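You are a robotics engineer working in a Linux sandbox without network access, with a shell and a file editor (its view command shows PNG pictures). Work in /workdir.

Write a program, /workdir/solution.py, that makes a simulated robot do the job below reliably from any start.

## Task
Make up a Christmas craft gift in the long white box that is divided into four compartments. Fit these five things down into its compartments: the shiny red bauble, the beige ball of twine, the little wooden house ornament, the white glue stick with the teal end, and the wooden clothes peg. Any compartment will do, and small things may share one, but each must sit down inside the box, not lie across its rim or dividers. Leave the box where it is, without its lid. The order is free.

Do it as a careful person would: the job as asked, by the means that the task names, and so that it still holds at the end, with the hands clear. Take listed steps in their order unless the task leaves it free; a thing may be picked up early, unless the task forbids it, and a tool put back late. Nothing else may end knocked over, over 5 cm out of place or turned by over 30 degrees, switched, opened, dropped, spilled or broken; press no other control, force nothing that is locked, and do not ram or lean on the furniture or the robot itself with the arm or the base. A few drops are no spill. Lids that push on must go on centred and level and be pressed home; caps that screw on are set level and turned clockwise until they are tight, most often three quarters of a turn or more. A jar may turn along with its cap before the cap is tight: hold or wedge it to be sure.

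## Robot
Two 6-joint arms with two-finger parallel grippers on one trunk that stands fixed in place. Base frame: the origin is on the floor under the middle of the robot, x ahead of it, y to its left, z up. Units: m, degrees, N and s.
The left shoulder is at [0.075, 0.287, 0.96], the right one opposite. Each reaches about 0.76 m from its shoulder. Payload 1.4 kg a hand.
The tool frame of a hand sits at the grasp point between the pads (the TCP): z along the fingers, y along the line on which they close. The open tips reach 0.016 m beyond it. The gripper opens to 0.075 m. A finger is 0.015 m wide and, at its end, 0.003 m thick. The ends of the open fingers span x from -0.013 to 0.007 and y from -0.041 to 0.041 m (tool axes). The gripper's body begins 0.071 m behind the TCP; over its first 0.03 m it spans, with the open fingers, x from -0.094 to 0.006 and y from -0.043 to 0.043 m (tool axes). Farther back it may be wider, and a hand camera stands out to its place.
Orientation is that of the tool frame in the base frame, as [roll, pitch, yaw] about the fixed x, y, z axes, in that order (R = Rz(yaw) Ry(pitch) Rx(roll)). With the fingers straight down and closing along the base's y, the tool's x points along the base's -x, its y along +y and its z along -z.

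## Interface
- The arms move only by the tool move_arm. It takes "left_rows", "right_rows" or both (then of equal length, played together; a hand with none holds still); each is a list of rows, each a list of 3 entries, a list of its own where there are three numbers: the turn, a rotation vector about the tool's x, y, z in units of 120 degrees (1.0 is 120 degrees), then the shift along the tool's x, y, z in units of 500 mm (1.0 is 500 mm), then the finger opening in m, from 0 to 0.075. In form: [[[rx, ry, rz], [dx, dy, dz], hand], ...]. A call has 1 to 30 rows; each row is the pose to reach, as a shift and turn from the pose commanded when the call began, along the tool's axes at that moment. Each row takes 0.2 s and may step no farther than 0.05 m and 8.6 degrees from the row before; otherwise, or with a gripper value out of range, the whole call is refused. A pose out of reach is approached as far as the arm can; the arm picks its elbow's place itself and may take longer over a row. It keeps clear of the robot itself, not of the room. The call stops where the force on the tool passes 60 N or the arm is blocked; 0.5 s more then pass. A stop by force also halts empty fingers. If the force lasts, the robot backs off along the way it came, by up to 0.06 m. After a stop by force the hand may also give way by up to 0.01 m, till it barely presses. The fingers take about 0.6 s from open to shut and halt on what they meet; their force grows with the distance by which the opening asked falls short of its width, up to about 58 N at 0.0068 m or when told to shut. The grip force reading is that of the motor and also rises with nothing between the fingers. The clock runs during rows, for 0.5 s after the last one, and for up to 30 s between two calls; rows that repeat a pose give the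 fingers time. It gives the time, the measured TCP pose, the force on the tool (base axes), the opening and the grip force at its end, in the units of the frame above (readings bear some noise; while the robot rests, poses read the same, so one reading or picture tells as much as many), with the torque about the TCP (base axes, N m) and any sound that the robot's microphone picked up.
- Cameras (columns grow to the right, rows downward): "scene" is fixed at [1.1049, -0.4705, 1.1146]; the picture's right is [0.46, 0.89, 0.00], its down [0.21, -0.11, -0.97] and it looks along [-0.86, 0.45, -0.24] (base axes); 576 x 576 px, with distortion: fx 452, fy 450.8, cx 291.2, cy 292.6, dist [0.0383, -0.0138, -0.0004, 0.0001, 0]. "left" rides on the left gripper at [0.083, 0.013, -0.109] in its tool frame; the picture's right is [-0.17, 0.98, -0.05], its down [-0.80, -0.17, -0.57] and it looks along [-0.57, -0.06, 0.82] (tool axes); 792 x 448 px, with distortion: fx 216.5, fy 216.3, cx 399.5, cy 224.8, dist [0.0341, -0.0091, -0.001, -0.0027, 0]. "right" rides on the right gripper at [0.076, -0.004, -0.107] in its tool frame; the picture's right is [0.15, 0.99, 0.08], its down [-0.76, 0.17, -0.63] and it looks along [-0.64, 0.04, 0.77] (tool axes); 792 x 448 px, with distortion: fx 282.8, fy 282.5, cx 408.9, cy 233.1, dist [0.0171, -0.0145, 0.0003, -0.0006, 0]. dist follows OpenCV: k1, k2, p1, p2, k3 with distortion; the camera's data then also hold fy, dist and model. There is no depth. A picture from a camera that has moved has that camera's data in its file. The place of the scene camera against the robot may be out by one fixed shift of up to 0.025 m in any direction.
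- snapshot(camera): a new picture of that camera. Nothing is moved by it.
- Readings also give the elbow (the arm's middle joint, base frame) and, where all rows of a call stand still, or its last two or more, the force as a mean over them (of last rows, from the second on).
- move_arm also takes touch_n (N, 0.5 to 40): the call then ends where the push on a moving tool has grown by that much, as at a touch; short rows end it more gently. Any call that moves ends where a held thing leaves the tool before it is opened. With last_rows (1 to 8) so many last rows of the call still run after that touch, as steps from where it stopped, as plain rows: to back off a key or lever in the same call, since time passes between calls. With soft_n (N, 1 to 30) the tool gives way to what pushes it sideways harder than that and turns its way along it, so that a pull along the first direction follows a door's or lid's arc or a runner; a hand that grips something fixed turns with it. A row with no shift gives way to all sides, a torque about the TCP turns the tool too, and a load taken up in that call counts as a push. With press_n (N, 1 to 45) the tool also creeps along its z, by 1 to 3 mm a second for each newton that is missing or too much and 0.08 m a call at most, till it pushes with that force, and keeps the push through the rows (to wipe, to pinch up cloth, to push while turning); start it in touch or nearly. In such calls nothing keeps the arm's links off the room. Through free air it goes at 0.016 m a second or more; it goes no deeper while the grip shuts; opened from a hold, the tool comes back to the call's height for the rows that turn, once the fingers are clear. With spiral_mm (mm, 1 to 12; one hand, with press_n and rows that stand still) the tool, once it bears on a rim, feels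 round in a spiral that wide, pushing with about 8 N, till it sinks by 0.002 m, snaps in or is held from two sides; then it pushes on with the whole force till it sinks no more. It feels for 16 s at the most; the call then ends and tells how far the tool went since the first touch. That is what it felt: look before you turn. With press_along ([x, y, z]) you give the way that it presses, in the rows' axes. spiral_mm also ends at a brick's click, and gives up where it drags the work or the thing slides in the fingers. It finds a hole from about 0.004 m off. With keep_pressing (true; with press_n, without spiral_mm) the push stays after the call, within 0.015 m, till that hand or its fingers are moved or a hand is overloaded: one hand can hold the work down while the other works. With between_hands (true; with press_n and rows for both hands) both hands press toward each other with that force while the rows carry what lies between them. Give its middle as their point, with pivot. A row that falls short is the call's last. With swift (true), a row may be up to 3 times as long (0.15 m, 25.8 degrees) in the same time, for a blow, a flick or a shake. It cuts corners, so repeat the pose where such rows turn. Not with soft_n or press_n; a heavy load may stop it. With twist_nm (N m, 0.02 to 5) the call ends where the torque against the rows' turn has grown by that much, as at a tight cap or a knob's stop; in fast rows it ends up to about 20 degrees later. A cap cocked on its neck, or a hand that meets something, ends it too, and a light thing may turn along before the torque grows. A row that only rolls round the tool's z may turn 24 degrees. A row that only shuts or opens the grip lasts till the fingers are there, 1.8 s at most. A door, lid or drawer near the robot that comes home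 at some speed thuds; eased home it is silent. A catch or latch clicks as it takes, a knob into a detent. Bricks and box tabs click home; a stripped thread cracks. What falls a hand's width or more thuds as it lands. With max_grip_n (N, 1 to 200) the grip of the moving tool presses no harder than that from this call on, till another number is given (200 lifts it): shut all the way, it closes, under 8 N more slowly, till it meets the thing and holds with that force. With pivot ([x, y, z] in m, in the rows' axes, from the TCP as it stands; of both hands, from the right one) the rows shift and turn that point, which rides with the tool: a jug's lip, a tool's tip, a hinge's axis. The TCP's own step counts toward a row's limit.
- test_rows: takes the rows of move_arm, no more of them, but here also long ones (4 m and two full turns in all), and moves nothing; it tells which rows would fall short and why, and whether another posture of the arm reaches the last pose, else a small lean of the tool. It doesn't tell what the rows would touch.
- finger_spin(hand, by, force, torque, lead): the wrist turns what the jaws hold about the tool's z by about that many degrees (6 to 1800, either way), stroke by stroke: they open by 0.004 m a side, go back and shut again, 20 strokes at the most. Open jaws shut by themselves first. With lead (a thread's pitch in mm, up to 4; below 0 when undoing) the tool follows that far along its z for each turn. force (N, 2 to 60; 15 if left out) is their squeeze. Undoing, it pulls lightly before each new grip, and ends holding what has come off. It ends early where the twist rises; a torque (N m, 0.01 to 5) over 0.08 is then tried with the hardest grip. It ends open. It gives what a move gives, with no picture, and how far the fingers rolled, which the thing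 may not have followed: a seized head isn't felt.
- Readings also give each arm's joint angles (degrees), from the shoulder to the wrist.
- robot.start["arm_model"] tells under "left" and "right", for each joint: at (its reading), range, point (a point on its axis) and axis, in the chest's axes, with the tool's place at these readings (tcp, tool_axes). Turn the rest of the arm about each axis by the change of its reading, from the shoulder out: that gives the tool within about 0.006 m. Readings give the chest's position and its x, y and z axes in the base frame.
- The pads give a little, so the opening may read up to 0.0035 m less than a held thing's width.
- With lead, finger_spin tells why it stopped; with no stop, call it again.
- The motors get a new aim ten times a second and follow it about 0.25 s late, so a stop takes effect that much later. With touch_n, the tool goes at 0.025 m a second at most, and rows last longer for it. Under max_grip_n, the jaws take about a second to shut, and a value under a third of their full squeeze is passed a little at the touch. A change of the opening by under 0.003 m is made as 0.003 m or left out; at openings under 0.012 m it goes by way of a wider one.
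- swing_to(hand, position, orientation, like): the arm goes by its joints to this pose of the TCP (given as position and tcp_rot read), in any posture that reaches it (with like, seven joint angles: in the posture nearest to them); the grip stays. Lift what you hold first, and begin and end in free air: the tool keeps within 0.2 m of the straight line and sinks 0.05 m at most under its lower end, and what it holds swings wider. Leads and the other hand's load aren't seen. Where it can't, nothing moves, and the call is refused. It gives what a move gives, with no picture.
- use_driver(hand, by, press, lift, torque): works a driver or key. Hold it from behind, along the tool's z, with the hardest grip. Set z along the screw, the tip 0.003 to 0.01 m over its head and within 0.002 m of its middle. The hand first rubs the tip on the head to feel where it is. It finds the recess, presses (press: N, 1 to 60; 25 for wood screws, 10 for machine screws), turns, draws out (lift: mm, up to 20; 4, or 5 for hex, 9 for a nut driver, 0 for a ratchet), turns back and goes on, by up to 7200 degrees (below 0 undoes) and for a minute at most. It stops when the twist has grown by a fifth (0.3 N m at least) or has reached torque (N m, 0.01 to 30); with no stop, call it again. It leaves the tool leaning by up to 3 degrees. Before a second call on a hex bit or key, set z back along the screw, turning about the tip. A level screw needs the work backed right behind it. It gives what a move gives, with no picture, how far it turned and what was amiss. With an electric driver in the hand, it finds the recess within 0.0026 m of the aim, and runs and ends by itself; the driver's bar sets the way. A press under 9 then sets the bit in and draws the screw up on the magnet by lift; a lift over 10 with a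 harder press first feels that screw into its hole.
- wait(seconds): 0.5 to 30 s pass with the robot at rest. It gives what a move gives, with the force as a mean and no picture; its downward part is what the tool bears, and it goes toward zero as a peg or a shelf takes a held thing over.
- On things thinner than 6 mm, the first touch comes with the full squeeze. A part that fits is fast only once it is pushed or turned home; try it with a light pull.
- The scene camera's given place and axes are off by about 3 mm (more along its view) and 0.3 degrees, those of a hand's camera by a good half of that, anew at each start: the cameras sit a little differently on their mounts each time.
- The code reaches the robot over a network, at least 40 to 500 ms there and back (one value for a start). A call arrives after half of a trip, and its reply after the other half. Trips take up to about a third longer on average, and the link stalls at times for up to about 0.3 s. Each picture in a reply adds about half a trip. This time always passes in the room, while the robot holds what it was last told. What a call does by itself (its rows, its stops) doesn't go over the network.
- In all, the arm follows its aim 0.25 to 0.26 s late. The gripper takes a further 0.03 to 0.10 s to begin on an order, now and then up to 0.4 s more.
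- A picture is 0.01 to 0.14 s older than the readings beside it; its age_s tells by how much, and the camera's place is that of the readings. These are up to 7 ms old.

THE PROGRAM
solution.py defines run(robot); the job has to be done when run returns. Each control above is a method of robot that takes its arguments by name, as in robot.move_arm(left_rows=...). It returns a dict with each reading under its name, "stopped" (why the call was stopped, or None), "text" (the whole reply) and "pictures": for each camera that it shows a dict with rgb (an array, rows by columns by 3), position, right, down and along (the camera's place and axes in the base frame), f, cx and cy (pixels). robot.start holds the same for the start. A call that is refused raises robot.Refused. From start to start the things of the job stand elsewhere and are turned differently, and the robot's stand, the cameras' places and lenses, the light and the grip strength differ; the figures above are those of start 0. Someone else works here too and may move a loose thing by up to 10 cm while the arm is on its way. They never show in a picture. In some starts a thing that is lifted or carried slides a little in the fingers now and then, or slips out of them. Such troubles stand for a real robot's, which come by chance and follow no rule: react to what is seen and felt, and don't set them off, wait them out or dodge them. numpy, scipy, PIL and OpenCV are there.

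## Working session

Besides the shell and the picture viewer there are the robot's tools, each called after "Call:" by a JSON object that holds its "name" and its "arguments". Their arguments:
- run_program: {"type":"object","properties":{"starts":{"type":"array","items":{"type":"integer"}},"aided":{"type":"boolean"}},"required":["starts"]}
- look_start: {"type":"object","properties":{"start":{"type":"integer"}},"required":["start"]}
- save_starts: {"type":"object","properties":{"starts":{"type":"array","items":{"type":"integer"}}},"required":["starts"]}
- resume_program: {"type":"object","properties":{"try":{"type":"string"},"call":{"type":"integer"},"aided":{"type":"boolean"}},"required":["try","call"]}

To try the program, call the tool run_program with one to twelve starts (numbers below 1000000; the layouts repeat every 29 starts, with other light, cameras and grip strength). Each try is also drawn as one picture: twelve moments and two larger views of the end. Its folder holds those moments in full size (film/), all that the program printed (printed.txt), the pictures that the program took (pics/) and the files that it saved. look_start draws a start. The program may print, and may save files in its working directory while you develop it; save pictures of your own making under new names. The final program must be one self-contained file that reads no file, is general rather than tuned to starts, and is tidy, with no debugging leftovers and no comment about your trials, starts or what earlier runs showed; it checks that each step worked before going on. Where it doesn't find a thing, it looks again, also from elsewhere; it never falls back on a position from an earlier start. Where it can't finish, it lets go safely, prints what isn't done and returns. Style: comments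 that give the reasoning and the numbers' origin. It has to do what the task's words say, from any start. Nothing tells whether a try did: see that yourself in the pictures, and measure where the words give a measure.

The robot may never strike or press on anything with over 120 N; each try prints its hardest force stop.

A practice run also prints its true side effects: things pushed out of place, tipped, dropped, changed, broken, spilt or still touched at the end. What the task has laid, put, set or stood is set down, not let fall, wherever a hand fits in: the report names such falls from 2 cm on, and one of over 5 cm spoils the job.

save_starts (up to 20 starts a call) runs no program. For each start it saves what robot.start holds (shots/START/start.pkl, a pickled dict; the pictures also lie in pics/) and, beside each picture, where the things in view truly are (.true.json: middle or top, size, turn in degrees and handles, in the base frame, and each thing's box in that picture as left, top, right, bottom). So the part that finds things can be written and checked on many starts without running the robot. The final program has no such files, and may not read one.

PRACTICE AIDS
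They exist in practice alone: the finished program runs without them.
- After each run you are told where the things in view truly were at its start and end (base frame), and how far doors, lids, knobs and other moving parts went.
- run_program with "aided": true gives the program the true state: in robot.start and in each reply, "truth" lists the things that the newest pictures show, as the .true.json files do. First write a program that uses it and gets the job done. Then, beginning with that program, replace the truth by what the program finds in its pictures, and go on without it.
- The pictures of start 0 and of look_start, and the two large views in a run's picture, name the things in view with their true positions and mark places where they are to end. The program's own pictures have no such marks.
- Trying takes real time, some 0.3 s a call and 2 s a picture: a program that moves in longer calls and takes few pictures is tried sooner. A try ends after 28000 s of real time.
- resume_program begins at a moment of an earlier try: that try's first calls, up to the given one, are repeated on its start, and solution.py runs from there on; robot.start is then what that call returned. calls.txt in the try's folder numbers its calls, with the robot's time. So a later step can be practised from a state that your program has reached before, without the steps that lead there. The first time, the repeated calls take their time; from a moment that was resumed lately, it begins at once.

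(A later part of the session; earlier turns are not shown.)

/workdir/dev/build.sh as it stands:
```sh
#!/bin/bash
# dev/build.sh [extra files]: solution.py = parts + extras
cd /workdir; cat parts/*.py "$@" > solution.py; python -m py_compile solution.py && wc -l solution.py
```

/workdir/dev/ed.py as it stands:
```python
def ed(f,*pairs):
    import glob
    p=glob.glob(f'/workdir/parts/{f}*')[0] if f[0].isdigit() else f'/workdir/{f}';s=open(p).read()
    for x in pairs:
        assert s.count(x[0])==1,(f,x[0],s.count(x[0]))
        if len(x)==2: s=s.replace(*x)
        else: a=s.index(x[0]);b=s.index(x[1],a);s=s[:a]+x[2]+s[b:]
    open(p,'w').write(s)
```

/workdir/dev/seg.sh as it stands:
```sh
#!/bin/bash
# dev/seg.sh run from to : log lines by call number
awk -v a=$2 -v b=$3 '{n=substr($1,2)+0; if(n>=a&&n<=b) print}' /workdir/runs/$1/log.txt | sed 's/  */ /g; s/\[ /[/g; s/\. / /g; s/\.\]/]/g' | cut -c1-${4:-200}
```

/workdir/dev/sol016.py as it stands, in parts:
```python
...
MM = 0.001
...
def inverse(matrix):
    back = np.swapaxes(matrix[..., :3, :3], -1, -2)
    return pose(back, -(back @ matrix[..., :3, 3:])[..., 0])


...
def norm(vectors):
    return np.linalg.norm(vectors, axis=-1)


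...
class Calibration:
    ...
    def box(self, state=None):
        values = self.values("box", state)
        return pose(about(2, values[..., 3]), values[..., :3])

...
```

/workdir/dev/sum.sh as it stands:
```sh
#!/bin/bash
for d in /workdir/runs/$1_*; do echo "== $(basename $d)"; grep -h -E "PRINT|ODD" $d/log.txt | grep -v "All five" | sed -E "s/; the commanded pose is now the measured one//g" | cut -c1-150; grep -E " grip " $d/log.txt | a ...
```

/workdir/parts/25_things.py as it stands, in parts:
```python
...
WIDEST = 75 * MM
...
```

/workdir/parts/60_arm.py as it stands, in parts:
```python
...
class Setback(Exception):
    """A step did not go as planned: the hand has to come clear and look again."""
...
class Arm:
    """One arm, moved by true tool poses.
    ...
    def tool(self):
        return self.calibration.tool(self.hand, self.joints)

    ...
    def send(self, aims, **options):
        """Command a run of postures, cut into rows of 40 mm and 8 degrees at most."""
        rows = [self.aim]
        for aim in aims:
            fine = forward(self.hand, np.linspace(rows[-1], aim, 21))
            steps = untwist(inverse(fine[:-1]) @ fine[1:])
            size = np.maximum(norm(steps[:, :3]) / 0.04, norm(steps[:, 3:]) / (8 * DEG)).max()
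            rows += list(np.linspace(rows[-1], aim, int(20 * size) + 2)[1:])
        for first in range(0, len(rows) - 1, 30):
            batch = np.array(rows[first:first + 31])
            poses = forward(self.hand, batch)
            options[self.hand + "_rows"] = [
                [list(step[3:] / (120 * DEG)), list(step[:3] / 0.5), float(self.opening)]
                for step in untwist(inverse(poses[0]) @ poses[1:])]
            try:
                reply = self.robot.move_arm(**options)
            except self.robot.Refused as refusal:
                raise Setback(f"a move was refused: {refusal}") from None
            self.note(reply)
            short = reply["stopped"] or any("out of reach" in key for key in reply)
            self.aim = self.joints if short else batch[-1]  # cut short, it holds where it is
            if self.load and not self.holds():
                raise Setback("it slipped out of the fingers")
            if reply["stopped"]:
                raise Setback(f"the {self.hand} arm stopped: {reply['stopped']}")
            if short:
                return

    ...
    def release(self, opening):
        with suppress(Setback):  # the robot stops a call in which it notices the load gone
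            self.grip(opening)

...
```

Call:
{"name": "run_program", "arguments": {"starts": [94,93,71,83,73,76], "aided": true}}

```text
start 94: the program ran to its end; ended at 352 s after 204 calls; force stops 0; side effects: none; picture: runs/019_start94/film.png
truly, at the start (base frame, m): boxed bauble middle [0.465, -0.239, 0.791], turned -91.0 degrees; divided bauble box middle [0.623, -0.029, 0.793], turned 177.0 degrees; ball of twine middle [0.524, 0.231, 0.79], turned 107.0 degrees; wooden house ornament middle [0.632, 0.231, 0.806], turned 7.0 degrees; glue stick middle [0.598, -0.269, 0.772], turned -91.0 degrees; clothes peg middle [0.394, -0.054, 0.765], turned -100.0 degrees
truly, at the end (base frame, m): boxed bauble middle [0.655, -0.023, 0.794], turned -57.0 degrees; divided bauble box middle [0.627, -0.03, 0.793], turned 178.0 degrees; ball of twine middle [0.526, -0.039, 0.794], turned -151.0 degrees; wooden house ornament middle [0.527, 0.008, 0.81], turned 41.0 degrees; glue stick middle [0.58, -0.026, 0.776], turned 4.0 degrees; clothes peg middle [0.611, -0.033, 0.769], turned -91.0 degrees
truly, parts that move: left table drawer slides from 0 (shut) to 320 (open) mm: 0 at the start, 0 to 0 on the way, 0 at the end; right table drawer slides from 0 (shut) to 320 (open) mm: 0 at the start, 0 to 0 on the way, 0 at the end; green fold-out ornament cover turns from 0 (shut) to 355 (open) degrees: -0 at the start, -0 to -0 on the way, -0 at the end; brown fold-out ornament cover turns from 0 (shut) to 355 (open) degrees: 354.7 at the start, 354.7 to 354.7 on the way, 354.7 at the end
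All five things sit in the box's compartments.

start 93: the program ran to its end; ended at 535 s after 256 calls; force stops 0; side effects: none; picture: runs/019_start93/film.png
truly, at the start (base frame, m): boxed bauble middle [0.466, -0.274, 0.787], turned -93.0 degrees; divided bauble box middle [0.643, -0.037, 0.789], turned 37.0 degrees; ball of twine middle [0.457, 0.188, 0.786], turned -7.0 degrees; wooden house ornament middle [0.504, 0.273, 0.802], turned -80.0 degrees; glue stick middle [0.614, -0.307, 0.768], turned -91.0 degrees; clothes peg middle [0.389, -0.181, 0.76], turned 81.0 degrees
truly, at the end (base frame, m): boxed bauble middle [0.605, -0.058, 0.784], turned 44.0 degrees; divided bauble box middle [0.637, -0.04, 0.789], turned 37.0 degrees; ball of twine middle [0.666, -0.024, 0.79], turned -50.0 degrees; wooden house ornament middle [0.713, 0.039, 0.806], turned 170.0 degrees; glue stick middle [0.559, -0.092, 0.781], turned 34.0 degrees
truly, parts that move: left table drawer slides from 0 (shut) to 320 (open) mm: 0 at the start, 0 to 0 on the way, 0 at the end; right table drawer slides from 0 (shut) to 320 (open) mm: 0 at the start, 0 to 0 on the way, 0 at the end; green fold-out ornament cover turns from 0 (shut) to 355 (open) degrees: -0 at the start, -0 to -0 on the way, -0 at the end; brown fold-out ornament cover turns from 0 (shut) to 355 (open) degrees: 354.7 at the start, 354.7 to 354.7 on the way, 354.7 at the end
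The ball of twine: it is not where it was.
All five things sit in the box's compartments.

start 71: the program ran to its end; ended at 426 s after 235 calls; force stops 0; side effects: none; picture: runs/019_start71/film.png
truly, at the start (base frame, m): boxed bauble middle [0.448, -0.266, 0.783], turned -92.0 degrees; divided bauble box middle [0.626, -0.064, 0.785], turned -178.0 degrees; ball of twine middle [0.427, 0.277, 0.781], turned -159.0 degrees; wooden house ornament middle [0.63, 0.107, 0.798], turned 73.0 degrees; glue stick middle [0.58, -0.285, 0.764], turned -74.0 degrees; clothes peg middle [0.495, -0.189, 0.757], turned 162.0 degrees
truly, at the end (base frame, m): boxed bauble middle [0.657, -0.057, 0.782], turned 1.0 degrees; divided bauble box middle [0.624, -0.062, 0.785], turned -177.0 degrees; ball of twine middle [0.592, -0.078, 0.785], turned -113.0 degrees; wooden house ornament middle [0.725, -0.072, 0.802], turned 55.0 degrees; glue stick middle [0.527, -0.075, 0.768], turned -169.0 degrees; clothes peg middle [0.545, -0.049, 0.761], turned -80.0 degrees
truly, parts that move: left table drawer slides from 0 (shut) to 320 (open) mm: 0 at the start, 0 to 0 on the way, 0 at the end; right table drawer slides from 0 (shut) to 320 (open) mm: 0 at the start, 0 to 0 on the way, 0 at the end; green fold-out ornament cover turns from 0 (shut) to 355 (open) degrees: -0 at the start, -0 to -0 on the way, -0 at the end; brown fold-out ornament cover turns from 0 (shut) to 355 (open) degrees: 354.7 at the start, 354.7 to 354.7 on the way, 354.7 at the end
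All five things sit in the box's compartments.

start 83: the program ran to its end; ended at 349 s after 216 calls; force stops 0; side effects: none; picture: runs/019_start83/film.png
truly, at the start (base frame, m): boxed bauble middle [0.483, -0.216, 0.785], turned -86.0 degrees; divided bauble box middle [0.6, 0.057, 0.787], turned 160.0 degrees; ball of twine middle [0.51, 0.353, 0.784], turned -70.0 degrees; wooden house ornament middle [0.474, 0.256, 0.8], turned -153.0 degrees; glue stick middle [0.613, -0.234, 0.766], turned -86.0 degrees; clothes peg middle [0.406, -0.075, 0.759], turned -90.0 degrees
truly, at the end (base frame, m): boxed bauble middle [0.561, 0.069, 0.784], turned 76.0 degrees; divided bauble box middle [0.597, 0.057, 0.787], turned 160.0 degrees; ball of twine middle [0.624, 0.035, 0.788], turned -137.0 degrees; wooden house ornament middle [0.698, 0.048, 0.804], turned -168.0 degrees; glue stick middle [0.502, 0.087, 0.771], turned 170.0 degrees; clothes peg middle [0.524, 0.103, 0.763], turned -101.0 degrees
truly, parts that move: left table drawer slides from 0 (shut) to 320 (open) mm: 0 at the start, 0 to 0 on the way, 0 at the end; right table drawer slides from 0 (shut) to 320 (open) mm: 0 at the start, 0 to 0 on the way, 0 at the end; green fold-out ornament cover turns from 0 (shut) to 355 (open) degrees: -0 at the start, -0 to -0 on the way, -0 at the end; brown fold-out ornament cover turns from 0 (shut) to 355 (open) degrees: 354.7 at the start, 354.7 to 354.7 on the way, 354.7 at the end
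All five things sit in the box's compartments.

start 73: the program ran to its end; ended at 416 s after 215 calls; force stops 0; side effects: none; picture: runs/019_start73/film.png
truly, at the start (base frame, m): boxed bauble middle [0.513, -0.242, 0.788], turned -86.0 degrees; divided bauble box middle [0.576, -0.06, 0.79], turned 16.0 degrees; ball of twine middle [0.441, 0.353, 0.787], turned -163.0 degrees; wooden house ornament middle [0.594, 0.226, 0.803], turned 26.0 degrees; glue stick middle [0.646, -0.242, 0.769], turned -95.0 degrees; clothes peg middle [0.445, -0.233, 0.762], turned -86.0 degrees
truly, at the end (base frame, m): boxed bauble middle [0.6, -0.044, 0.79], turned -163.0 degrees; divided bauble box middle [0.578, -0.056, 0.79], turned 20.0 degrees; ball of twine middle [0.553, -0.089, 0.791], turned 177.0 degrees; wooden house ornament middle [0.679, 0.005, 0.807], turned -37.0 degrees; glue stick middle [0.487, -0.089, 0.773], turned -162.0 degrees; clothes peg middle [0.468, -0.109, 0.766], turned -78.0 degrees
truly, parts that move: left table drawer slides from 0 (shut) to 320 (open) mm: 0 at the start, 0 to 0 on the way, 0 at the end; right table drawer slides from 0 (shut) to 320 (open) mm: 0 at the start, 0 to 0 on the way, 0 at the end; green fold-out ornament cover turns from 0 (shut) to 355 (open) degrees: -0 at the start, -0 to -0 on the way, -0 at the end; brown fold-out ornament cover turns from 0 (shut) to 355 (open) degrees: 354.7 at the start, 354.7 to 354.7 on the way, 354.7 at the end
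All five things sit in the box's compartments.

start 76: the program ran to its end; ended at 441 s after 240 calls; force stops 0; side effects: none; picture: runs/019_start76/film.png
truly, at the start (base frame, m): boxed bauble middle [0.446, -0.286, 0.796], turned -91.0 degrees; divided bauble box middle [0.58, -0.048, 0.797], turned 43.0 degrees; ball of twine middle [0.457, 0.242, 0.794], turned -176.0 degrees; wooden house ornament middle [0.58, 0.168, 0.811], turned -118.0 degrees; glue stick middle [0.58, -0.301, 0.777], turned -108.0 degrees; clothes peg middle [0.39, -0.11, 0.769], turned 149.0 degrees
truly, at the end (base frame, m): boxed bauble middle [0.504, -0.113, 0.793], turned 53.0 degrees; divided bauble box middle [0.583, -0.046, 0.797], turned 43.0 degrees; ball of twine middle [0.602, -0.018, 0.798], turned 177.0 degrees; wooden house ornament middle [0.657, 0.026, 0.815], turned -177.0 degrees; glue stick middle [0.562, -0.078, 0.781], turned 29.0 degrees; clothes peg middle [0.577, -0.05, 0.773], turned 133.0 degrees
truly, parts that move: left table drawer slides from 0 (shut) to 320 (open) mm: 0 at the start, 0 to 0 on the way, 0 at the end; right table drawer slides from 0 (shut) to 320 (open) mm: 0 at the start, 0 to 0 on the way, 0 at the end; green fold-out ornament cover turns from 0 (shut) to 355 (open) degrees: -0 at the start, -0 to -0 on the way, -0 at the end; brown fold-out ornament cover turns from 0 (shut) to 355 (open) degrees: 354.7 at the start, 354.7 to 354.7 on the way, 354.7 at the end
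The clothes peg: it is not where it was.
All five things sit in the box's compartments.
```

```bash
cd /workdir && dev/sum.sh 019 | cut -c1-400
```

```text
== 019_start71
0.0/11.5/16.7 19.5/19.2/0.1 15.9/16.3/0.1 0.0/24.1/17.4 32.1/32.2/0.0 28.9/29.2/0.0 0.0/54.0/16.7 65.3/64.8/0.2 0.0/60.7/35.6 72.0/71.4/0.0 68.1/68.4/0.0 0.0/24.1/16.5 35.0/34.8/0.0 
96:peg:0.24 98:peg:0.40 234:peg:0.04 
== 019_start73
0.0/10.8/24.4 18.8/18.7/0.1 15.4/15.6/0.0 0.0/24.2/16.7 32.2/32.1/0.1 28.8/29.0/0.1 0.0/53.9/17.4 65.2/64.9/0.1 0.0/60.9/33.8 72.2/71.9/0.0 0.0/22.2/16.9 30.2/30.1/0.1 26.8/27.3/0.0 
208:house:0.54 208:house:0.58 210:peg:0.02 212:bauble:0.57 
== 019_start76
[29 81s] PRINT The clothes peg: it is not where it was.
0.0/11.7/17.4 19.7/19.5/0.2 16.2/16.5/0.1 0.0/24.3/16.2 32.3/32.4/0.0 29.1/29.4/0.2 0.0/54.0/15.8 65.3/65.1/0.1 0.0/60.9/32.8 72.2/72.0/0.1 0.0/22.2/15.6 30.2/30.3/0.1 27.0/27.3/0.1 
26:peg:0.00 29:peg:0.38 107:peg:0.43 109:peg:0.34 235:peg:0.00 237:peg:0.21 237:bauble:0.44 
== 019_start83
0.0/11.0/22.4 19.2/19.2/0.1 15.9/16.2/0.0 0.0/24.1/17.7 32.1/32.0/0.1 28.7/29.0/0.1 0.0/53.9/17.1 65.2/64.9/0.0 0.0/61.0/36.3 72.3/71.9/0.1 0.0/22.4/16.9 33.4/33.1/0.0 
94:peg:0.29 96:peg:0.41 213:peg:0.30 215:peg:0.17 
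== 019_start93
[157 359s] PRINT The ball of twine: it is not where it was.
0.0/11.4/17.1 19.4/19.6/0.0 16.3/16.5/0.1 0.0/24.2/16.5 32.2/29.7/0.1 26.4/26.6/0.1 32.2/31.7/0.1 28.4/28.6/0.2 0.0/53.9/15.8 65.2/64.9/0.1 0.0/61.2/35.5 72.5/72.2/0.1 0.0/22.7/16.6 30.4/30.6/0.1 27.3/27.5/0.2 
21:peg:0.49 21:peg:0.49 28:peg:0.43 111:peg:0.18 113:peg:0.27 154:twine:0.15 157:twine:0.53 251:peg:0.15 253:peg:0.29 253:bauble:0.41 
== 019_start94
0.0/11.9/16.4 19.6/19.7/0.1 16.4/16.5/0.0 0.0/24.1/17.0 32.1/32.2/0.0 28.9/29.0/0.0 0.0/53.9/17.0 65.2/64.1/0.1 60.8/60.9/0.1 0.0/60.6/33.2 71.9/71.6/0.0 0.0/22.3/16.5 33.6/33.1/0.1 
86:stick:0.59 86:stick:0.56 
```

```bash
cd /workdir/dev && python - <<'E'
from ed import ed
ed('60',
('''        """Command a run of postures, cut into rows of 40 mm and 8 degrees at most."""
        rows = [self.aim]
''','''        """Command a run of postures, cut into rows of 40 mm and 8 degrees at most. A load
        goes at half that pace: should it fall, it does not roll so far."""
        rows, stride = [self.aim], (20 if self.load else 40) * MM
'''),
('norm(steps[:, :3]) / 0.04,','norm(steps[:, :3]) / stride,'))
ed('dev/trace.py',(">560",">900"))
E
cat > drop.py <<'E'

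_send0=Arm.send;_DROPPED=Counter();_RNG=np.random.default_rng()
def _dropsend(s,aims,**o):
    if s.load and _DROPPED[s.load]<2 and len(aims)>3:
        _DROPPED[s.load]+=1
        if _DROPPED[s.load]==2 or _RNG.random()<0.35:
            _DROPPED[s.load]=2;k=_RNG.integers(1 if len(aims)==5 else len(aims)//2,len(aims))
            _send0(s,aims[:k]);load,s.load=s.load,None;s.opening=WIDEST
            with suppress(Setback):_send0(s,[(aims[k-1]+aims[k])/2])
            s.release(0);s.load=load
            raise Setback(f'DEV DROP at {(inverse(s.calibration.box())@s.tool())[:3,3]/MM}')
    return _send0(s,aims,**o)
Arm.send=_dropsend
E
cd .. && dev/build.sh dev/trace.py dev/drop.py && python -c "import solution"
```

```text
1935 solution.py
```

Call:
{"name": "run_program", "arguments": {"starts": [87,88,89,90,92,95], "aided": true}}

```text
start 87: the program ran to its end; ended at 556 s after 280 calls; force stops 0; side effects: none; picture: runs/020_start87/film.png
truly, at the start (base frame, m): boxed bauble middle [0.416, -0.256, 0.796], turned -89.0 degrees; divided bauble box middle [0.465, 0.026, 0.797], turned -166.0 degrees; ball of twine middle [0.371, 0.247, 0.794], turned -153.0 degrees; wooden house ornament middle [0.542, 0.308, 0.811], turned -156.0 degrees; glue stick middle [0.547, -0.267, 0.777], turned -83.0 degrees; clothes peg middle [0.346, -0.163, 0.769], turned -73.0 degrees
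truly, at the end (base frame, m): boxed bauble middle [0.446, -0.037, 0.793], turned -168.0 degrees; divided bauble box middle [0.466, 0.027, 0.797], turned -166.0 degrees; ball of twine middle [0.565, 0.042, 0.798], turned 153.0 degrees; wooden house ornament middle [0.49, 0.048, 0.787], turned -158.0 degrees; glue stick middle [0.362, 0.002, 0.781], turned 13.0 degrees; clothes peg middle [0.517, 0.023, 0.773], turned -78.0 degrees; gift card middle [0.627, 0.511, 0.765], turned -89.0 degrees
truly, parts that move: left table drawer slides from 0 (shut) to 320 (open) mm: 0 at the start, 0 to 0 on the way, 0 at the end; right table drawer slides from 0 (shut) to 320 (open) mm: 0 at the start, 0 to 0 on the way, 0 at the end; green fold-out ornament cover turns from 0 (shut) to 355 (open) degrees: -0 at the start, -0 to -0 on the way, -0 at the end; brown fold-out ornament cover turns from 0 (shut) to 355 (open) degrees: 354.7 at the start, 354.7 to 354.7 on the way, 354.7 at the end; battery candle key slides from 0 (shut) to 2 (open) mm: -0 at the start, -0 to -0 on the way, -0 at the end
The clothes peg: DEV DROP at [-162.2 -156.6  119.7].
The glue stick: DEV DROP at [ -14.9 -205.9  141.8].
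The red bauble: DEV DROP at [-42.2  -4.7 156.1].
The ball of twine: DEV DROP at [-36.7 231.6 100.6].
The wooden house: DEV DROP at [140.4 257.1  91.5].
All five things sit in the box's compartments.

start 88: the program ran to its end; ended at 1174 s after 496 calls; force stops 0; side effects: twine on the floor; picture: runs/020_start88/film.png
truly, at the start (base frame, m): boxed bauble middle [0.481, -0.17, 0.797], turned -88.0 degrees; divided bauble box middle [0.449, 0.119, 0.799], turned -97.0 degrees; ball of twine middle [0.442, 0.364, 0.795], turned -64.0 degrees; wooden house ornament middle [0.622, 0.165, 0.812], turned -134.0 degrees; glue stick middle [0.625, -0.168, 0.778], turned -94.0 degrees; clothes peg middle [0.483, -0.095, 0.771], turned -166.0 degrees
truly, at the end (base frame, m): boxed bauble middle [0.45, 0.143, 0.791], turned 71.0 degrees; divided bauble box middle [0.447, 0.116, 0.799], turned -96.0 degrees; wooden house ornament middle [0.433, 0.018, 0.784], turned -114.0 degrees; glue stick middle [0.444, 0.09, 0.782], turned -94.0 degrees
truly, parts that move: left table drawer slides from 0 (shut) to 320 (open) mm: 0 at the start, 0 to 0 on the way, 0 at the end; right table drawer slides from 0 (shut) to 320 (open) mm: 0 at the start, 0 to 0 on the way, 0 at the end; green fold-out ornament cover turns from 0 (shut) to 355 (open) degrees: -0 at the start, -0 to -0 on the way, -0 at the end
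The clothes peg: DEV DROP at [-152.2  -56.6  143.8].
The glue stick: DEV DROP at [-178.4 -139.2  139.1].
The red bauble: DEV DROP at [-261.   -62.7  100.1].
The ball of twine: DEV DROP at [152.6   5.9 146.8].
The wooden house: DEV DROP at [-28.  -94.7 149.1].
The wooden house: the fingers did not get down beside it.
Not done: the ball of twine is not in the box.

start 89: the program ran to its end; ended at 2061 s after 764 calls; force stops 0; side effects: none; picture: runs/020_start89/film.png
truly, at the start (base frame, m): boxed bauble middle [0.433, -0.257, 0.79], turned -97.0 degrees; divided bauble box middle [0.537, -0.044, 0.791], turned -166.0 degrees; ball of twine middle [0.429, 0.22, 0.788], turned -5.0 degrees; wooden house ornament middle [0.585, 0.241, 0.804], turned 20.0 degrees; glue stick middle [0.56, -0.288, 0.77], turned -86.0 degrees; clothes peg middle [0.388, -0.2, 0.763], turned 89.0 degrees
truly, at the end (base frame, m): boxed bauble middle [0.524, -0.2, 0.777], turned -100.0 degrees; divided bauble box middle [0.577, -0.035, 0.791], turned -164.0 degrees; ball of twine middle [0.481, -0.064, 0.792], turned -31.0 degrees; wooden house ornament middle [0.691, 0.293, 0.775], turned 175.0 degrees; glue stick middle [0.543, -0.043, 0.775], turned 16.0 degrees; clothes peg middle [0.357, -0.123, 0.764], turned 105.0 degrees
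truly, parts that move: left table drawer slides from 0 (shut) to 320 (open) mm: 0 at the start, 0 to 0 on the way, 0 at the end; right table drawer slides from 0 (shut) to 320 (open) mm: 0 at the start, 0 to 0 on the way, 0 at the end; green fold-out ornament cover turns from 0 (shut) to 355 (open) degrees: -0 at the start, -0 to -0 on the way, -0 at the end; brown fold-out ornament cover turns from 0 (shut) to 355 (open) degrees: 354.7 at the start, 354.7 to 354.7 on the way, 354.7 at the end
The clothes peg: DEV DROP at [-119.1  -80.2  147.4].
The glue stick: DEV DROP at [ -38.3 -179.6  134.4].
The red bauble: DEV DROP at [ -9.5 -44.7 146.8].
The red bauble: it did not go down into its compartment.
The red bauble: the fingers did not get down beside it.
The red bauble: the fingers did not get down beside it.
The red bauble: the fingers did not get down beside it.
The red bauble: the fingers did not get down beside it.
The ball of twine: the fingers did not get down beside it.
The ball of twine: the fingers did not get down beside it.
The ball of twine: DEV DROP at [-36.2 196.4 136.4].
The wooden house: the fingers did not get down beside it.
The wooden house: DEV DROP at [ 83.7 257.4 100.4].
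Not done: the clothes peg is not in the box.
Not done: the red bauble is not in the box.
Not done: the wooden house is not in the box.

start 90: the program ran to its end; ended at 484 s after 230 calls; force stops 0; side effects: none; picture: runs/020_start90/film.png
truly, at the start (base frame, m): boxed bauble middle [0.485, -0.189, 0.798], turned -85.0 degrees; divided bauble box middle [0.528, 0.12, 0.8], turned 174.0 degrees; ball of twine middle [0.451, 0.367, 0.797], turned 117.0 degrees; wooden house ornament middle [0.538, 0.379, 0.813], turned 115.0 degrees; glue stick middle [0.635, -0.19, 0.78], turned -96.0 degrees; clothes peg middle [0.386, -0.028, 0.772], turned 77.0 degrees
truly, at the end (base frame, m): boxed bauble middle [0.439, 0.151, 0.812], turned 3.0 degrees; divided bauble box middle [0.529, 0.121, 0.8], turned 174.0 degrees; ball of twine middle [0.628, 0.106, 0.802], turned -14.0 degrees; wooden house ornament middle [0.508, 0.126, 0.817], turned 111.0 degrees; glue stick middle [0.56, 0.126, 0.783], turned 0.0 degrees; clothes peg middle [0.486, 0.138, 0.776], turned 84.0 degrees
truly, parts that move: left table drawer slides from 0 (shut) to 320 (open) mm: 0 at the start, 0 to 0 on the way, 0 at the end; green fold-out ornament cover turns from 0 (shut) to 355 (open) degrees: -0 at the start, -0 to -0 on the way, -0 at the end; right table drawer slides from 0 (shut) to 320 (open) mm: 0 at the start, 0 to 0 on the way, 0 at the end; brown fold-out ornament cover turns from 0 (shut) to 355 (open) degrees: 354.7 at the start, 354.7 to 354.7 on the way, 354.7 at the end; battery candle key slides from 0 (shut) to 2 (open) mm: -0 at the start, -0 to -0 on the way, -0 at the end
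The clothes peg: DEV DROP at [-123.3 -152.1   82.2].
The glue stick: DEV DROP at [ -8.2 -47.4 119.6].
The red bauble: DEV DROP at [-89.   -6.3 151.3].
The ball of twine: DEV DROP at [ 88.8  18.9 145.5].
The wooden house: DEV DROP at [-23.  259.8 108.5].
All five things sit in the box's compartments.

start 92: the program ran to its end; ended at 1085 s after 465 calls; force stops 0; side effects: none; picture: runs/020_start92/film.png
truly, at the start (base frame, m): boxed bauble middle [0.378, -0.33, 0.791], turned -97.0 degrees; divided bauble box middle [0.476, -0.086, 0.793], turned 8.0 degrees; ball of twine middle [0.397, 0.159, 0.79], turned 134.0 degrees; wooden house ornament middle [0.578, 0.118, 0.806], turned 150.0 degrees; glue stick middle [0.522, -0.362, 0.772], turned -100.0 degrees; clothes peg middle [0.32, -0.238, 0.765], turned -173.0 degrees; green fold-out ornament cover middle [0.611, -0.35, 0.762], turned to -0.0 degrees (shut 0.0, open 355.0); small green fold-out paper ornament middle [0.604, -0.372, 0.761], turned -148.0 degrees; right table drawer middle [0.485, -0.359, 0.654], slid to 0.0 (shut 0.0, open 0.32)
truly, at the end (base frame, m): boxed bauble middle [0.51, -0.057, 0.807], turned -164.0 degrees; divided bauble box middle [0.477, -0.086, 0.793], turned 8.0 degrees; ball of twine middle [0.378, -0.105, 0.794], turned -112.0 degrees; wooden house ornament middle [0.46, -0.082, 0.785], turned 22.0 degrees; glue stick middle [0.424, -0.094, 0.776], turned 8.0 degrees; clothes peg middle [0.434, -0.187, 0.766], turned -129.0 degrees; right table drawer middle [0.485, -0.359, 0.654], slid to 0.0 (shut 0.0, open 0.32)
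truly, parts that move: green fold-out ornament cover turns from 0 (shut) to 355 (open) degrees: -0 at the start, -0 to -0 on the way, -0 at the end; right table drawer slides from 0 (shut) to 320 (open) mm: 0 at the start, 0 to 0 on the way, 0 at the end; left table drawer slides from 0 (shut) to 320 (open) mm: 0 at the start, 0 to 0 on the way, 0 at the end; brown fold-out ornament cover turns from 0 (shut) to 355 (open) degrees: 354.7 at the start, 354.7 to 354.7 on the way, 354.7 at the end
The clothes peg: it is not where it was.
The clothes peg: DEV DROP at [-95.3 -50.5 135.5].
The glue stick: DEV DROP at [  -6.7 -275.6  115.6].
The red bauble: DEV DROP at [ 24.   -9.6 153. ].
The ball of twine: the fingers did not get down beside it.
The ball of twine: DEV DROP at [-48.2 251.1 139.3].
The wooden house: DEV DROP at [122.6 188.6 146.4].
Not done: the clothes peg is not in the box.

start 95: the program ran to its end; ended at 1341 s after 472 calls; force stops 0; side effects: none; picture: runs/020_start95/film.png
truly, at the start (base frame, m): boxed bauble middle [0.415, -0.211, 0.799], turned -90.0 degrees; divided bauble box middle [0.517, 0.05, 0.801], turned 167.0 degrees; ball of twine middle [0.383, 0.287, 0.798], turned -53.0 degrees; wooden house ornament middle [0.649, 0.223, 0.814], turned -99.0 degrees; glue stick middle [0.559, -0.239, 0.78], turned -94.0 degrees; clothes peg middle [0.332, -0.06, 0.773], turned 106.0 degrees
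truly, at the end (base frame, m): boxed bauble middle [0.418, 0.071, 0.799], turned 148.0 degrees; divided bauble box middle [0.523, 0.052, 0.801], turned 169.0 degrees; ball of twine middle [0.558, 0.047, 0.802], turned 15.0 degrees; wooden house ornament middle [0.779, 0.165, 0.782], turned -157.0 degrees; glue stick middle [0.494, 0.047, 0.784], turned -9.0 degrees; clothes peg middle [0.515, -0.072, 0.774], turned -68.0 degrees
truly, parts that move: left table drawer slides from 0 (shut) to 320 (open) mm: 0 at the start, 0 to 0 on the way, 0 at the end; green fold-out ornament cover turns from 0 (shut) to 355 (open) degrees: -0 at the start, -0 to -0 on the way, -0 at the end; right table drawer slides from 0 (shut) to 320 (open) mm: 0 at the start, 0 to 0 on the way, 0 at the end; brown fold-out ornament cover turns from 0 (shut) to 355 (open) degrees: 354.7 at the start, 354.7 to 354.7 on the way, 354.7 at the end; battery candle key slides from 0 (shut) to 2 (open) mm: -0 at the start, -0 to -0 on the way, -0 at the end
The clothes peg: DEV DROP at [ -8.6 -55.2 132. ].
The glue stick: DEV DROP at [  98.8 -270.8  123.2].
The red bauble: DEV DROP at [ -47.6 -102.7  149.9].
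The ball of twine: DEV DROP at [-176.9  207.9   91.1].
The wooden house: DEV DROP at [102.9  66.2 142.7].
The wooden house: there is no safe way to take it and put it in.
The wooden house: there is no safe way to take it and put it in.
The wooden house: there is no safe way to take it and put it in.
The wooden house: there is no safe way to take it and put it in.
The wooden house: there is no safe way to take it and put it in.
Not done: the clothes peg is not in the box.
Not done: the wooden house is not in the box.
```

```bash
cd /workdir && grep -E "PRINT|find|box in|revise|held| grip " runs/020_start89/log.txt | sed -E 's/sk\[[^]]*\] grasp \[[^]]*\]//; s/ +/ /g' | awk '{n=substr($1,2)+0; if (n>=225 && n<=420) print}' | cut -c1-170 | head -90
```

```text
[232 592s] box in pic 232 True 0.43 seen 0.49 [536.4 -45.5 762.2] 13.5
[232 592s] held red bauble [ 33.3 -28.5 118.1] rpy[82. -9. 87.] ERR [-6.7 14.9 21.9] ray [ 9. -3.2 -2.8]
[232 592s] revise 1s R2 risk 1.3 pick tilt 75 cant 23 lean 74 place tilt 43 cant -26 lean 35 spot [ 33.7 -30.3 38.7] rpy[85. -9. 87.] room 5 1
[250 614s] box in pic 250 True 0.43 seen 0.50 [537.3 -45.1 762.2] 13.6
[250 614s] held red bauble [ 33.4 -31. 116.9] rpy[83. -9. 87.] ERR [-7.1 14.6 21.7] ray [ 9. -3.2 -2.9]
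[250 614s] revise 0s R2 risk 1.4 pick tilt 75 cant 23 lean 74 place tilt 43 cant -26 lean 35 spot [ 33.7 -30.3 38.7] rpy[85. -9. 87.] room 5 0
[265 631s] box in pic 265 True 0.51 seen 0.55 [539.4 -45.7 762.2] 13.4
[265 631s] held red bauble [ 28.1 -28.4 105.2] rpy[85. -9. 87.] ERR [-7.8 15.1 21.8] ray [ 8.9 -3.2 -3.2]
[265 631s] revise 0s R2 risk 1.5 pick tilt 75 cant 23 lean 74 place tilt 43 cant -26 lean 35 spot [ 33.7 -30.3 38.7] rpy[85. -9. 87.] room 5 0
[282 653s] box in pic 282 True 0.42 seen 0.52 [545.9 -43.8 762.2] 13.9
[282 653s] held red bauble [ 29.8 -30.8 104.5] rpy[83. -9. 87.] ERR [-5.5 14.6 23.3] ray [ 9. -3.3 -2.9]
[282 653s] revise 1s R2 risk 1.6 pick tilt 75 cant 23 lean 74 place tilt 44 cant -25 lean 38 spot [ 35.2 -30. 39.9] rpy[82. -9. 87.] room 3 1
[295 672s] PRINT The red bauble: it did not go down into its compartment.
[296 674s] grip 0.0 gap 54.0 16.3 at [ 30.2 -26.2 143.7]
[317 706s] grip 65.3 gap 64.6 0.0 at [ 18.1 -109.4 121.9]
[318 708s] grip 61.3 gap 61.6 0.0 at [ 17.9 -109.4 121.4]
[323 718s] box in pic 323 True 0.54 seen 0.72 [574.4 -36.4 762.3] 16.4
[323 718s] find red bauble [323] (0.042, 0.75) -> 0.11 [ -21.1 -118.2 111.7] rpy[-138. -38. 158.] ERR [ 61.5 32.8 107.2] 0s
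[323 718s] find red bauble [323] (0.126, 0.75) -> 0.87 [-107.5 -122. 24.1] rpy[ 3. 20. -72.] ERR [-1.3 1.4 -2.7] 2s
[325 732s] box in pic 325 True 0.52 seen 0.61 [574.8 -36.4 762.3] 16.3
[325 732s] find red bauble [325] (0.02, 0.45) -> 1.07 [-105.9 -119.2 23.8] rpy[ 19. 16. -74.] ERR [-0.2 3.5 -1.4] 2s
[325 732s] find red bauble [325] (0.02, 0.45) -> 1.07 [-106. -119.6 24. ] rpy[ 20. 15. -74.] ERR [-0.4 3. -1. ] 2s
[325 732s] revise 2s R2 risk 2.1 pick tilt 17 cant 13 lean 12 place tilt 37 cant 6 lean 37 spot [37.9 15.5 39.2] rpy[ 45. 26. -107.] room 1 1
[330 743s] box in pic 330 True 0.53 seen 0.24 [574.9 -36.1 762.3] 16.3
[330 743s] find red bauble [330] (0.02, 0.45) -> 0.98 [-106.7 -118.5 24.2] rpy[ 16. 20. -72.] ERR [-0.3 4.8 -2.4] 2s
[330 743s] find red bauble [325, 330] (0.02, 0.45) -> 1.03 [-106.5 -119.1 24.2] rpy[ 25. 18. -73.] ERR [-0.5 3.9 -1.8] 4s
[330 743s] revise 0s R2 risk 2.3 pick tilt 17 cant 13 lean 12 place tilt 37 cant 5 lean 37 spot [37.9 15.7 40.8] rpy[ 51. 27. -104.] room 1 1
[336 756s] PRINT The red bauble: the fingers did not get down beside it.
[341 764s] box in pic 341 True 0.48 seen 0.75 [575. -35.9 762.3] 16.3
[341 764s] find red bauble [341] (0.042, 0.75) -> 1.00 [-105.9 -121.6 22.3] rpy[ 19. 19. -72.] ERR [ 0.5 1.7 -4.2] 2s
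[343 778s] box in pic 343 True 0.51 seen 0.67 [575.2 -35.8 762.3] 16.3
[343 778s] find red bauble [343] (0.02, 0.45) -> 1.07 [-106.4 -119.1 23.9] rpy[ 9. 17. -72.] ERR [ 0. 3.9 -1.8] 2s
[343 778s] find red bauble [343] (0.02, 0.45) -> 1.05 [-106.4 -119. 23.9] rpy[ 24. 16. -73.] ERR [-0.2 3.8 -1.4] 2s
[343 778s] revise 2s R2 risk 2.0 pick tilt 16 cant 12 lean 11 place tilt 37 cant 3 lean 37 spot [37.2 21.7 39.6] rpy[ 51. 26. -107.] room 1 1
[348 789s] box in pic 348 True 0.56 seen 0.21 [575.2 -35.7 762.3] 16.3
[348 789s] find red bauble [348] (0.02, 0.45) -> 0.97 [-106.3 -117.7 23.4] rpy[ 22. 19. -73.] ERR [-0.3 5.4 -2.9] 2s
[348 789s] find red bauble [343, 348] (0.02, 0.45) -> 1.02 [-106.5 -118.5 23.4] rpy[ 24. 18. -73.] ERR [-0.4 4.5 -2.4] 4s
[348 789s] revise 0s R2 risk 2.0 pick tilt 16 cant 12 lean 11 place tilt 37 cant 3 lean 37 spot [37.2 21.4 41.1] rpy[ 52. 27. -106.] room 1 1
[353 801s] PRINT The red bauble: the fingers did not get down beside it.
[358 808s] box in pic 358 True 0.49 seen 0.80 [575.3 -35.7 762.3] 16.3
[358 808s] find red bauble [358] (0.042, 0.75) -> 0.91 [-107.2 -120.6 24.3] rpy[ 4. 19. -72.] ERR [-0.7 2.7 -2. ] 2s
[361 822s] box in pic 361 True 0.53 seen 0.62 [575.3 -35.7 762.3] 16.3
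[361 822s] find red bauble [361] (0.02, 0.45) -> 1.09 [-106.1 -119.1 23.5] rpy[ 12. 20. -72.] ERR [ 0.1 4.2 -3.1] 2s
[361 822s] find red bauble [361] (0.02, 0.45) -> 1.09 [-106.2 -119.3 23.6] rpy[ 16. 20. -72.] ERR [ 0.2 4.2 -3.2] 2s
[361 822s] revise 1s R2 risk 2.0 pick tilt 17 cant 12 lean 12 place tilt 36 cant 3 lean 36 spot [37. 15. 40.4] rpy[ 42. 27. -105.] room 1 1
[366 834s] box in pic 366 True 0.55 seen 0.23 [575.2 -35.7 762.3] 16.3
[366 834s] find red bauble [366] (0.02, 0.45) -> 0.96 [-106.9 -117.6 23.4] rpy[ 17. 20. -73.] ERR [-0.9 5.7 -3.3] 2s
[366 834s] find red bauble [361, 366] (0.02, 0.45) -> 1.02 [-106.6 -118.1 23.5] rpy[ 17. 20. -72.] ERR [-0.3 5.4 -3.4] 4s
[366 834s] revise 0s R2 risk 2.0 pick tilt 17 cant 12 lean 12 place tilt 36 cant 2 lean 36 spot [37. 15.1 40.3] rpy[ 43. 27. -105.] room 1 1
[371 845s] PRINT The red bauble: the fingers did not get down beside it.
[376 853s] box in pic 376 True 0.53 seen 0.78 [575.3 -35.7 762.3] 16.3
[376 853s] find red bauble [376] (0.042, 0.75) -> 0.83 [-107.1 -120.7 22.6] rpy[ 14. 19. -72.] ERR [-0.8 2.6 -3.6] 2s
[378 865s] box in pic 378 True 0.54 seen 0.64 [575.2 -35.9 762.3] 16.3
[378 865s] find red bauble [378] (0.02, 0.45) -> 1.04 [-106.1 -119.2 24.3] rpy[ 27. 17. -73.] ERR [-0.2 3.8 -1.5] 2s
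[378 865s] find red bauble [378] (0.02, 0.45) -> 1.07 [-106.1 -118.9 24. ] rpy[ 19. 17. -74.] ERR [-0.2 4. -1.5] 2s
[378 865s] revise 1s R2 risk 2.0 pick tilt 18 cant 13 lean 12 place tilt 39 cant 9 lean 38 spot [35.8 17.8 41.6] rpy[ 44. 28. -102.] room 3 1
[384 878s] box in pic 384 True 0.51 seen 0.24 [575.2 -35.9 762.3] 16.3
[384 878s] find red bauble [384] (0.02, 0.45) -> 0.96 [-106.1 -117.7 23.3] rpy[ 17. 18. -73.] ERR [-0.1 5.3 -2.7] 2s
[384 878s] find red bauble [378, 384] (0.02, 0.45) -> 1.02 [-106.1 -117.8 23.2] rpy[ 26. 19. -73.] ERR [ 0. 5.4 -3.3] 4s
[384 878s] revise 0s R2 risk 2.3 pick tilt 18 cant 13 lean 12 place tilt 37 cant 6 lean 37 spot [35.8 18.4 41.5] rpy[ 52. 27. -99.] room 3 -0
[390 890s] PRINT The red bauble: the fingers did not get down beside it.
[395 898s] box in pic 395 True 0.51 seen 0.78 [575.2 -35.8 762.3] 16.3
[395 898s] find red bauble [395] (0.042, 0.75) -> 0.93 [-107.1 -120.2 24.2] rpy[ 6. 17. -72.] ERR [-0.7 2.9 -1.5] 2s
[397 910s] box in pic 397 True 0.41 seen 0.24 [575.9 -35.3 762.3] 16.2
[397 910s] find ball of twine [397] (0.02, 0.45) -> 0.95 [-73.9 283.6 30.1] rpy[ 0. 0. -17.] ERR [ 1.2 -2.2 0.4] 0s
[397 910s] find ball of twine [397] (0.02, 0.45) -> 0.95 [-73.9 283.6 30.1] rpy[ 0. 0. -17.] ERR [ 1.3 -2.2 0.4] 0s
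[397 910s] revise 0s R2 risk 0.9 pick tilt 39 cant 0 lean 39 place tilt 36 cant 0 lean 36 spot [33.5 -2. 36.5] rpy[ -2. 2. -49.] room 1 2
[404 918s] box in pic 404 None 0.34 seen 0.09 [575.9 -35.3 762.3] 16.2
[404 918s] find ball of twine [404] (0.02, 0.45) -> 0.80 [-74.2 286. 29.6] rpy[ -0. -0. -18.] ERR [ 1. 0.2 -0.1] 0s
[404 918s] find ball of twine [397, 404] (0.02, 0.45) -> 0.88 [-77.3 282.5 30.9] rpy[ -0. -0. -19.] ERR [-2.1 -3.3 1.2] 0s
[404 918s] revise 0s R2 risk 0.9 pick tilt 39 cant -0 lean 39 place tilt 36 cant 0 lean 36 spot [33.5 -2. 36.5] rpy[ -2. 2. -51.] room 1 3
[410 925s] PRINT The ball of twine: the fingers did not get down beside it.
[415 933s] box in pic 415 True 0.43 seen 0.55 [575.7 -35.5 762.3] 16.2
[415 933s] find ball of twine [415] (0.042, 0.75) -> 1.16 [-75.5 283.4 31.6] rpy[ -0. 0. -15.] ERR [-0.4 -2.4 1.9] 0s
[418 944s] box in pic 418 True 0.44 seen 0.24 [575.7 -35.5 762.3] 16.2
[418 944s] find ball of twine [418] (0.02, 0.45) -> 0.94 [-74.2 284.2 29.8] rpy[ 0. -0. -17.] ERR [ 0.9 -1.6 0.1] 0s
[418 944s] find ball of twine [418] (0.02, 0.45) -> 0.94 [-74.4 284. 29.9] rpy[ -0. -0. -17.] ERR [ 0.7 -1.8 0.2] 0s
[418 944s] revise 0s R2 risk 1.0 pick tilt 39 cant -0 lean 39 place tilt 36 cant -0 lean 36 spot [33.5 -2.1 36.5] rpy[ -2. 2. -49.] room 1 1
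```

```bash
cd /workdir; grep -E "find red|revise|PRINT| grip " runs/020_start89/log.txt | sed -E 's/sk\[[^]]*\] grasp \[[^]]*\]//; s/ +/ /g' | awk '{n=substr($1,2)+0; if (n>=195 && n<=231) print}' | cut -c1-150; dev/seg.sh 020_start89 332 336 120;  dev/seg.sh 020_start89 406 410 120; cd runs; ls 020_start89/f2[012]*; grep "find red" 020_start90/log.txt 020_start92/log.txt | sed -E 's/ +/ /g' | cut -c1-150 | grep -v "0.02, 0.45"
```

```text
[196 514s] find red bauble [196] (0.02, 0.45) -> 1.05 [ 77.5 -92.8 24.6] rpy[ 7. -58. 50.] ERR [-13. 9.1 25.5] 2s
[196 514s] find red bauble [181, 185, 190, 196] (0.02, 0.45) -> 1.07 [ 77.9 -93. 25.2] rpy[ -0. -55. 46.] ERR [-11.5 9.2 25.5] 8s
[196 514s] revise 2s R2 risk 3.3 pick tilt 29 cant 29 lean -0 place tilt 34 cant -6 lean 34 spot [ 36.1 -28.6 42.8] rpy[ 2. -7. 97.] room 2 -1
[201 531s] find red bauble [201] (0.02, 0.45) -> 1.15 [ 77.1 -92.4 26.4] rpy[ 16. -48. 41.] ERR [-9.6 10.4 24.7] 2s
[201 531s] find red bauble [181, 185, 190, 196, 201] (0.02, 0.45) -> 1.07 [ 78. -93.4 25. ] rpy[ 23. -36. 29.] ERR [-4.2 8.3 19.9] 9s
[201 531s] revise 2s R2 risk 2.6 pick tilt 29 cant 23 lean -18 place tilt 32 cant -5 lean 31 spot [ 36.8 -22. 39.3] rpy[ 1. 16. 99.] room 2 -0
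[214 562s] grip 0.0 gap 54.0 16.2 at [ 77.4 -93.6 36.6]
[221 575s] revise 1s R2 risk 1.3 pick tilt 73 cant 23 lean 72 place tilt 43 cant -26 lean 36 spot [ 33.7 -30.3 38.7] rpy[82. -8. 87.] room 5 0
[332 752s] mv r at [-98 -130.2 64.8] err [0.5 0.4 -17 ] F [8.2, 2.0, 0.4] gap 74.6 trim [1.1 1 8 ] j3 43
[333 753s] mv r at [-98.6 -128 41.6] err [2 0.7 -14.5] F [13.2, 2.0, -0.3] gap 74.6 trim [0.9 0.8 8 ] j3 49
[334 754s] mv r at [-103.1 -126.5 33.6] err [0.1 0.6 -13.7] F [-11.9, -3.0, 0.1] gap 74.6 trim [0.2 0.2 8 ] j3 51
[335 755s] mv r at [-105.2 -124.9 23.5] err [0.6 0.7 -15.1] F [-6.9, -2.1, 3.3] gap 74.6 trim [0.2 -0 8 ] j3 51
[336 756s] mv r at [-104.8 -124.5 23 ] err [3.5 -0.4 -6.9] F [-1.6, -1.2, 4.8] gap 74.4 trim [0.1 -0.4 8 ] j3 51
[336 756s] lower () miss [-3.6 -0.7 7.1]
[336 756s] PRINT The red bauble: the fingers did not get down beside it.
[406 920s] mv r at [-85.4 279.3 70.2] err [-1.9 0.4 -4.2] F [-1.8, -2.8, -0.6] gap 74.6 trim [-3 0.7 8 ] j3 53
[407 922s] mv r at [-83.4 280.7 62.5] err [-0 1.8 -1.4] F [0.8, 0.6, 1.7] gap 74.6 trim [-2.3 0.7 8 ] j3 53
[408 923s] mv r at [-84.4 279.5 46.5] err [-1.3 0.6 -6.7] F [-0.5, -0.9, 0.4] gap 74.6 trim [-2.1 -0 8 ] j3 52
[409 924s] mv r at [-82.3 280 39.1] err [0.7 1 -3.6] F [-0.8, 0.8, 2.7] gap 74.6 trim [-1.5 -0.2 8 ] j3 53
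[410 925s] mv r at [-84.1 278.7 25.4] err [-1.3 -0.3 -6.7] F [-0.8, -2.2, 1.0] gap 74.6 trim [-1.7 -0.8 8 ] j3 53
[410 925s] lower () miss [1.2 0.5 6.8]
[410 925s] PRINT The ball of twine: the fingers did not get down beside it.
020_start89/f201.jpg
020_start90/log.txt:[18 39s] find red bauble [9, 7, 5, 3, 18, 16, 14, 12] () -> 0.97 [ -15. -289.1 26.2] rpy[ 0. -11. -80.] ERR [-0.5 0.3 -0. ] 15s
020_start90/log.txt:[135 324s] find red bauble [135] (0.042, 0.75) -> 0.67 [-84.9 -7.3 143.8] rpy[-16. 23. -82.] ERR [ 24. -49.5 89.8] 0s
020_start90/log.txt:[135 324s] find red bauble [135] (0.126, 0.75) -> 0.71 [-84.9 -7.3 143.8] rpy[-16. 23. -82.] ERR [ 24. -49.5 89.8] 0s
020_start90/log.txt:[137 327s] find red bauble [137] (0.042, 0.75) -> 0.87 [-104.5 2.9 31.2] rpy[-13. -30. 95.] ERR [-0.6 1.8 -2. ] 2s
020_start90/log.txt:[227 476s] find red bauble [227] (0.021, 0.75) -> 0.59 [-104.5 2.9 31.2] rpy[-13. -30. 95.] ERR [-13.7 2.5 -2. ] 0s
020_start90/log.txt:[229 479s] find red bauble [229] (0.126, 0.75) -> 0.45 [-104.5 2.9 31.2] rpy[-13. -30. 95.] ERR [-13.7 2.5 -2. ] 0s
020_start92/log.txt:[18 36s] find red bauble [9, 7, 5, 3, 18, 16, 14, 12] () -> 0.91 [-126.5 -203.8 26.9] rpy[ -1. -10. -105.] ERR [-1.2 2.1 0.2] 14s
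020_start92/log.txt:[192 444s] find red bauble [192] (0.042, 0.75) -> 0.44 [ 28.6 -7. 147.2] rpy[ 24. 23. -102.] ERR [-15.5 -51.6 91.4] 0s
020_start92/log.txt:[192 444s] find red bauble [192] (0.126, 0.75) -> 0.44 [ 28.6 -7. 147.2] rpy[ 24. 23. -102.] ERR [-15.5 -51.6 91.4] 0s
020_start92/log.txt:[194 446s] find red bauble [194] (0.042, 0.75) -> 0.67 [ 28.6 -7. 147.2] rpy[ 24. 23. -102.] ERR [-15.5 -51.6 91.4] 0s
020_start92/log.txt:[194 446s] find red bauble [194] (0.126, 0.75) -> 0.65 [ 28.6 -7. 147.2] rpy[ 24. 23. -102.] ERR [-15.5 -51.6 91.4] 0s
020_start92/log.txt:[196 451s] find red bauble [196] (0.042, 0.75) -> 0.50 [ 28.6 -7. 147.2] rpy[ 24. 23. -102.] ERR [-15.5 -51.6 91.4] 0s
020_start92/log.txt:[196 451s] find red bauble [196] (0.126, 0.75) -> 0.52 [ 28.6 -7. 147.2] rpy[ 24. 23. -102.] ERR [-15.5 -51.6 91.4] 0s
020_start92/log.txt:[196 451s] find red bauble [192, 194, 196] (0.168,) -> 0.41 [ 28.6 -7. 147.2] rpy[ 24. 23. -102.] ERR [-15.5 -51.6 91.4] 1s
020_start92/log.txt:[214 482s] find red bauble [205, 203, 201, 199, 214, 212, 210, 208] () -> 0.91 [38.8 6.5 29.2] rpy[109. -46. 90.] ERR [-0.7 -1. -0
```

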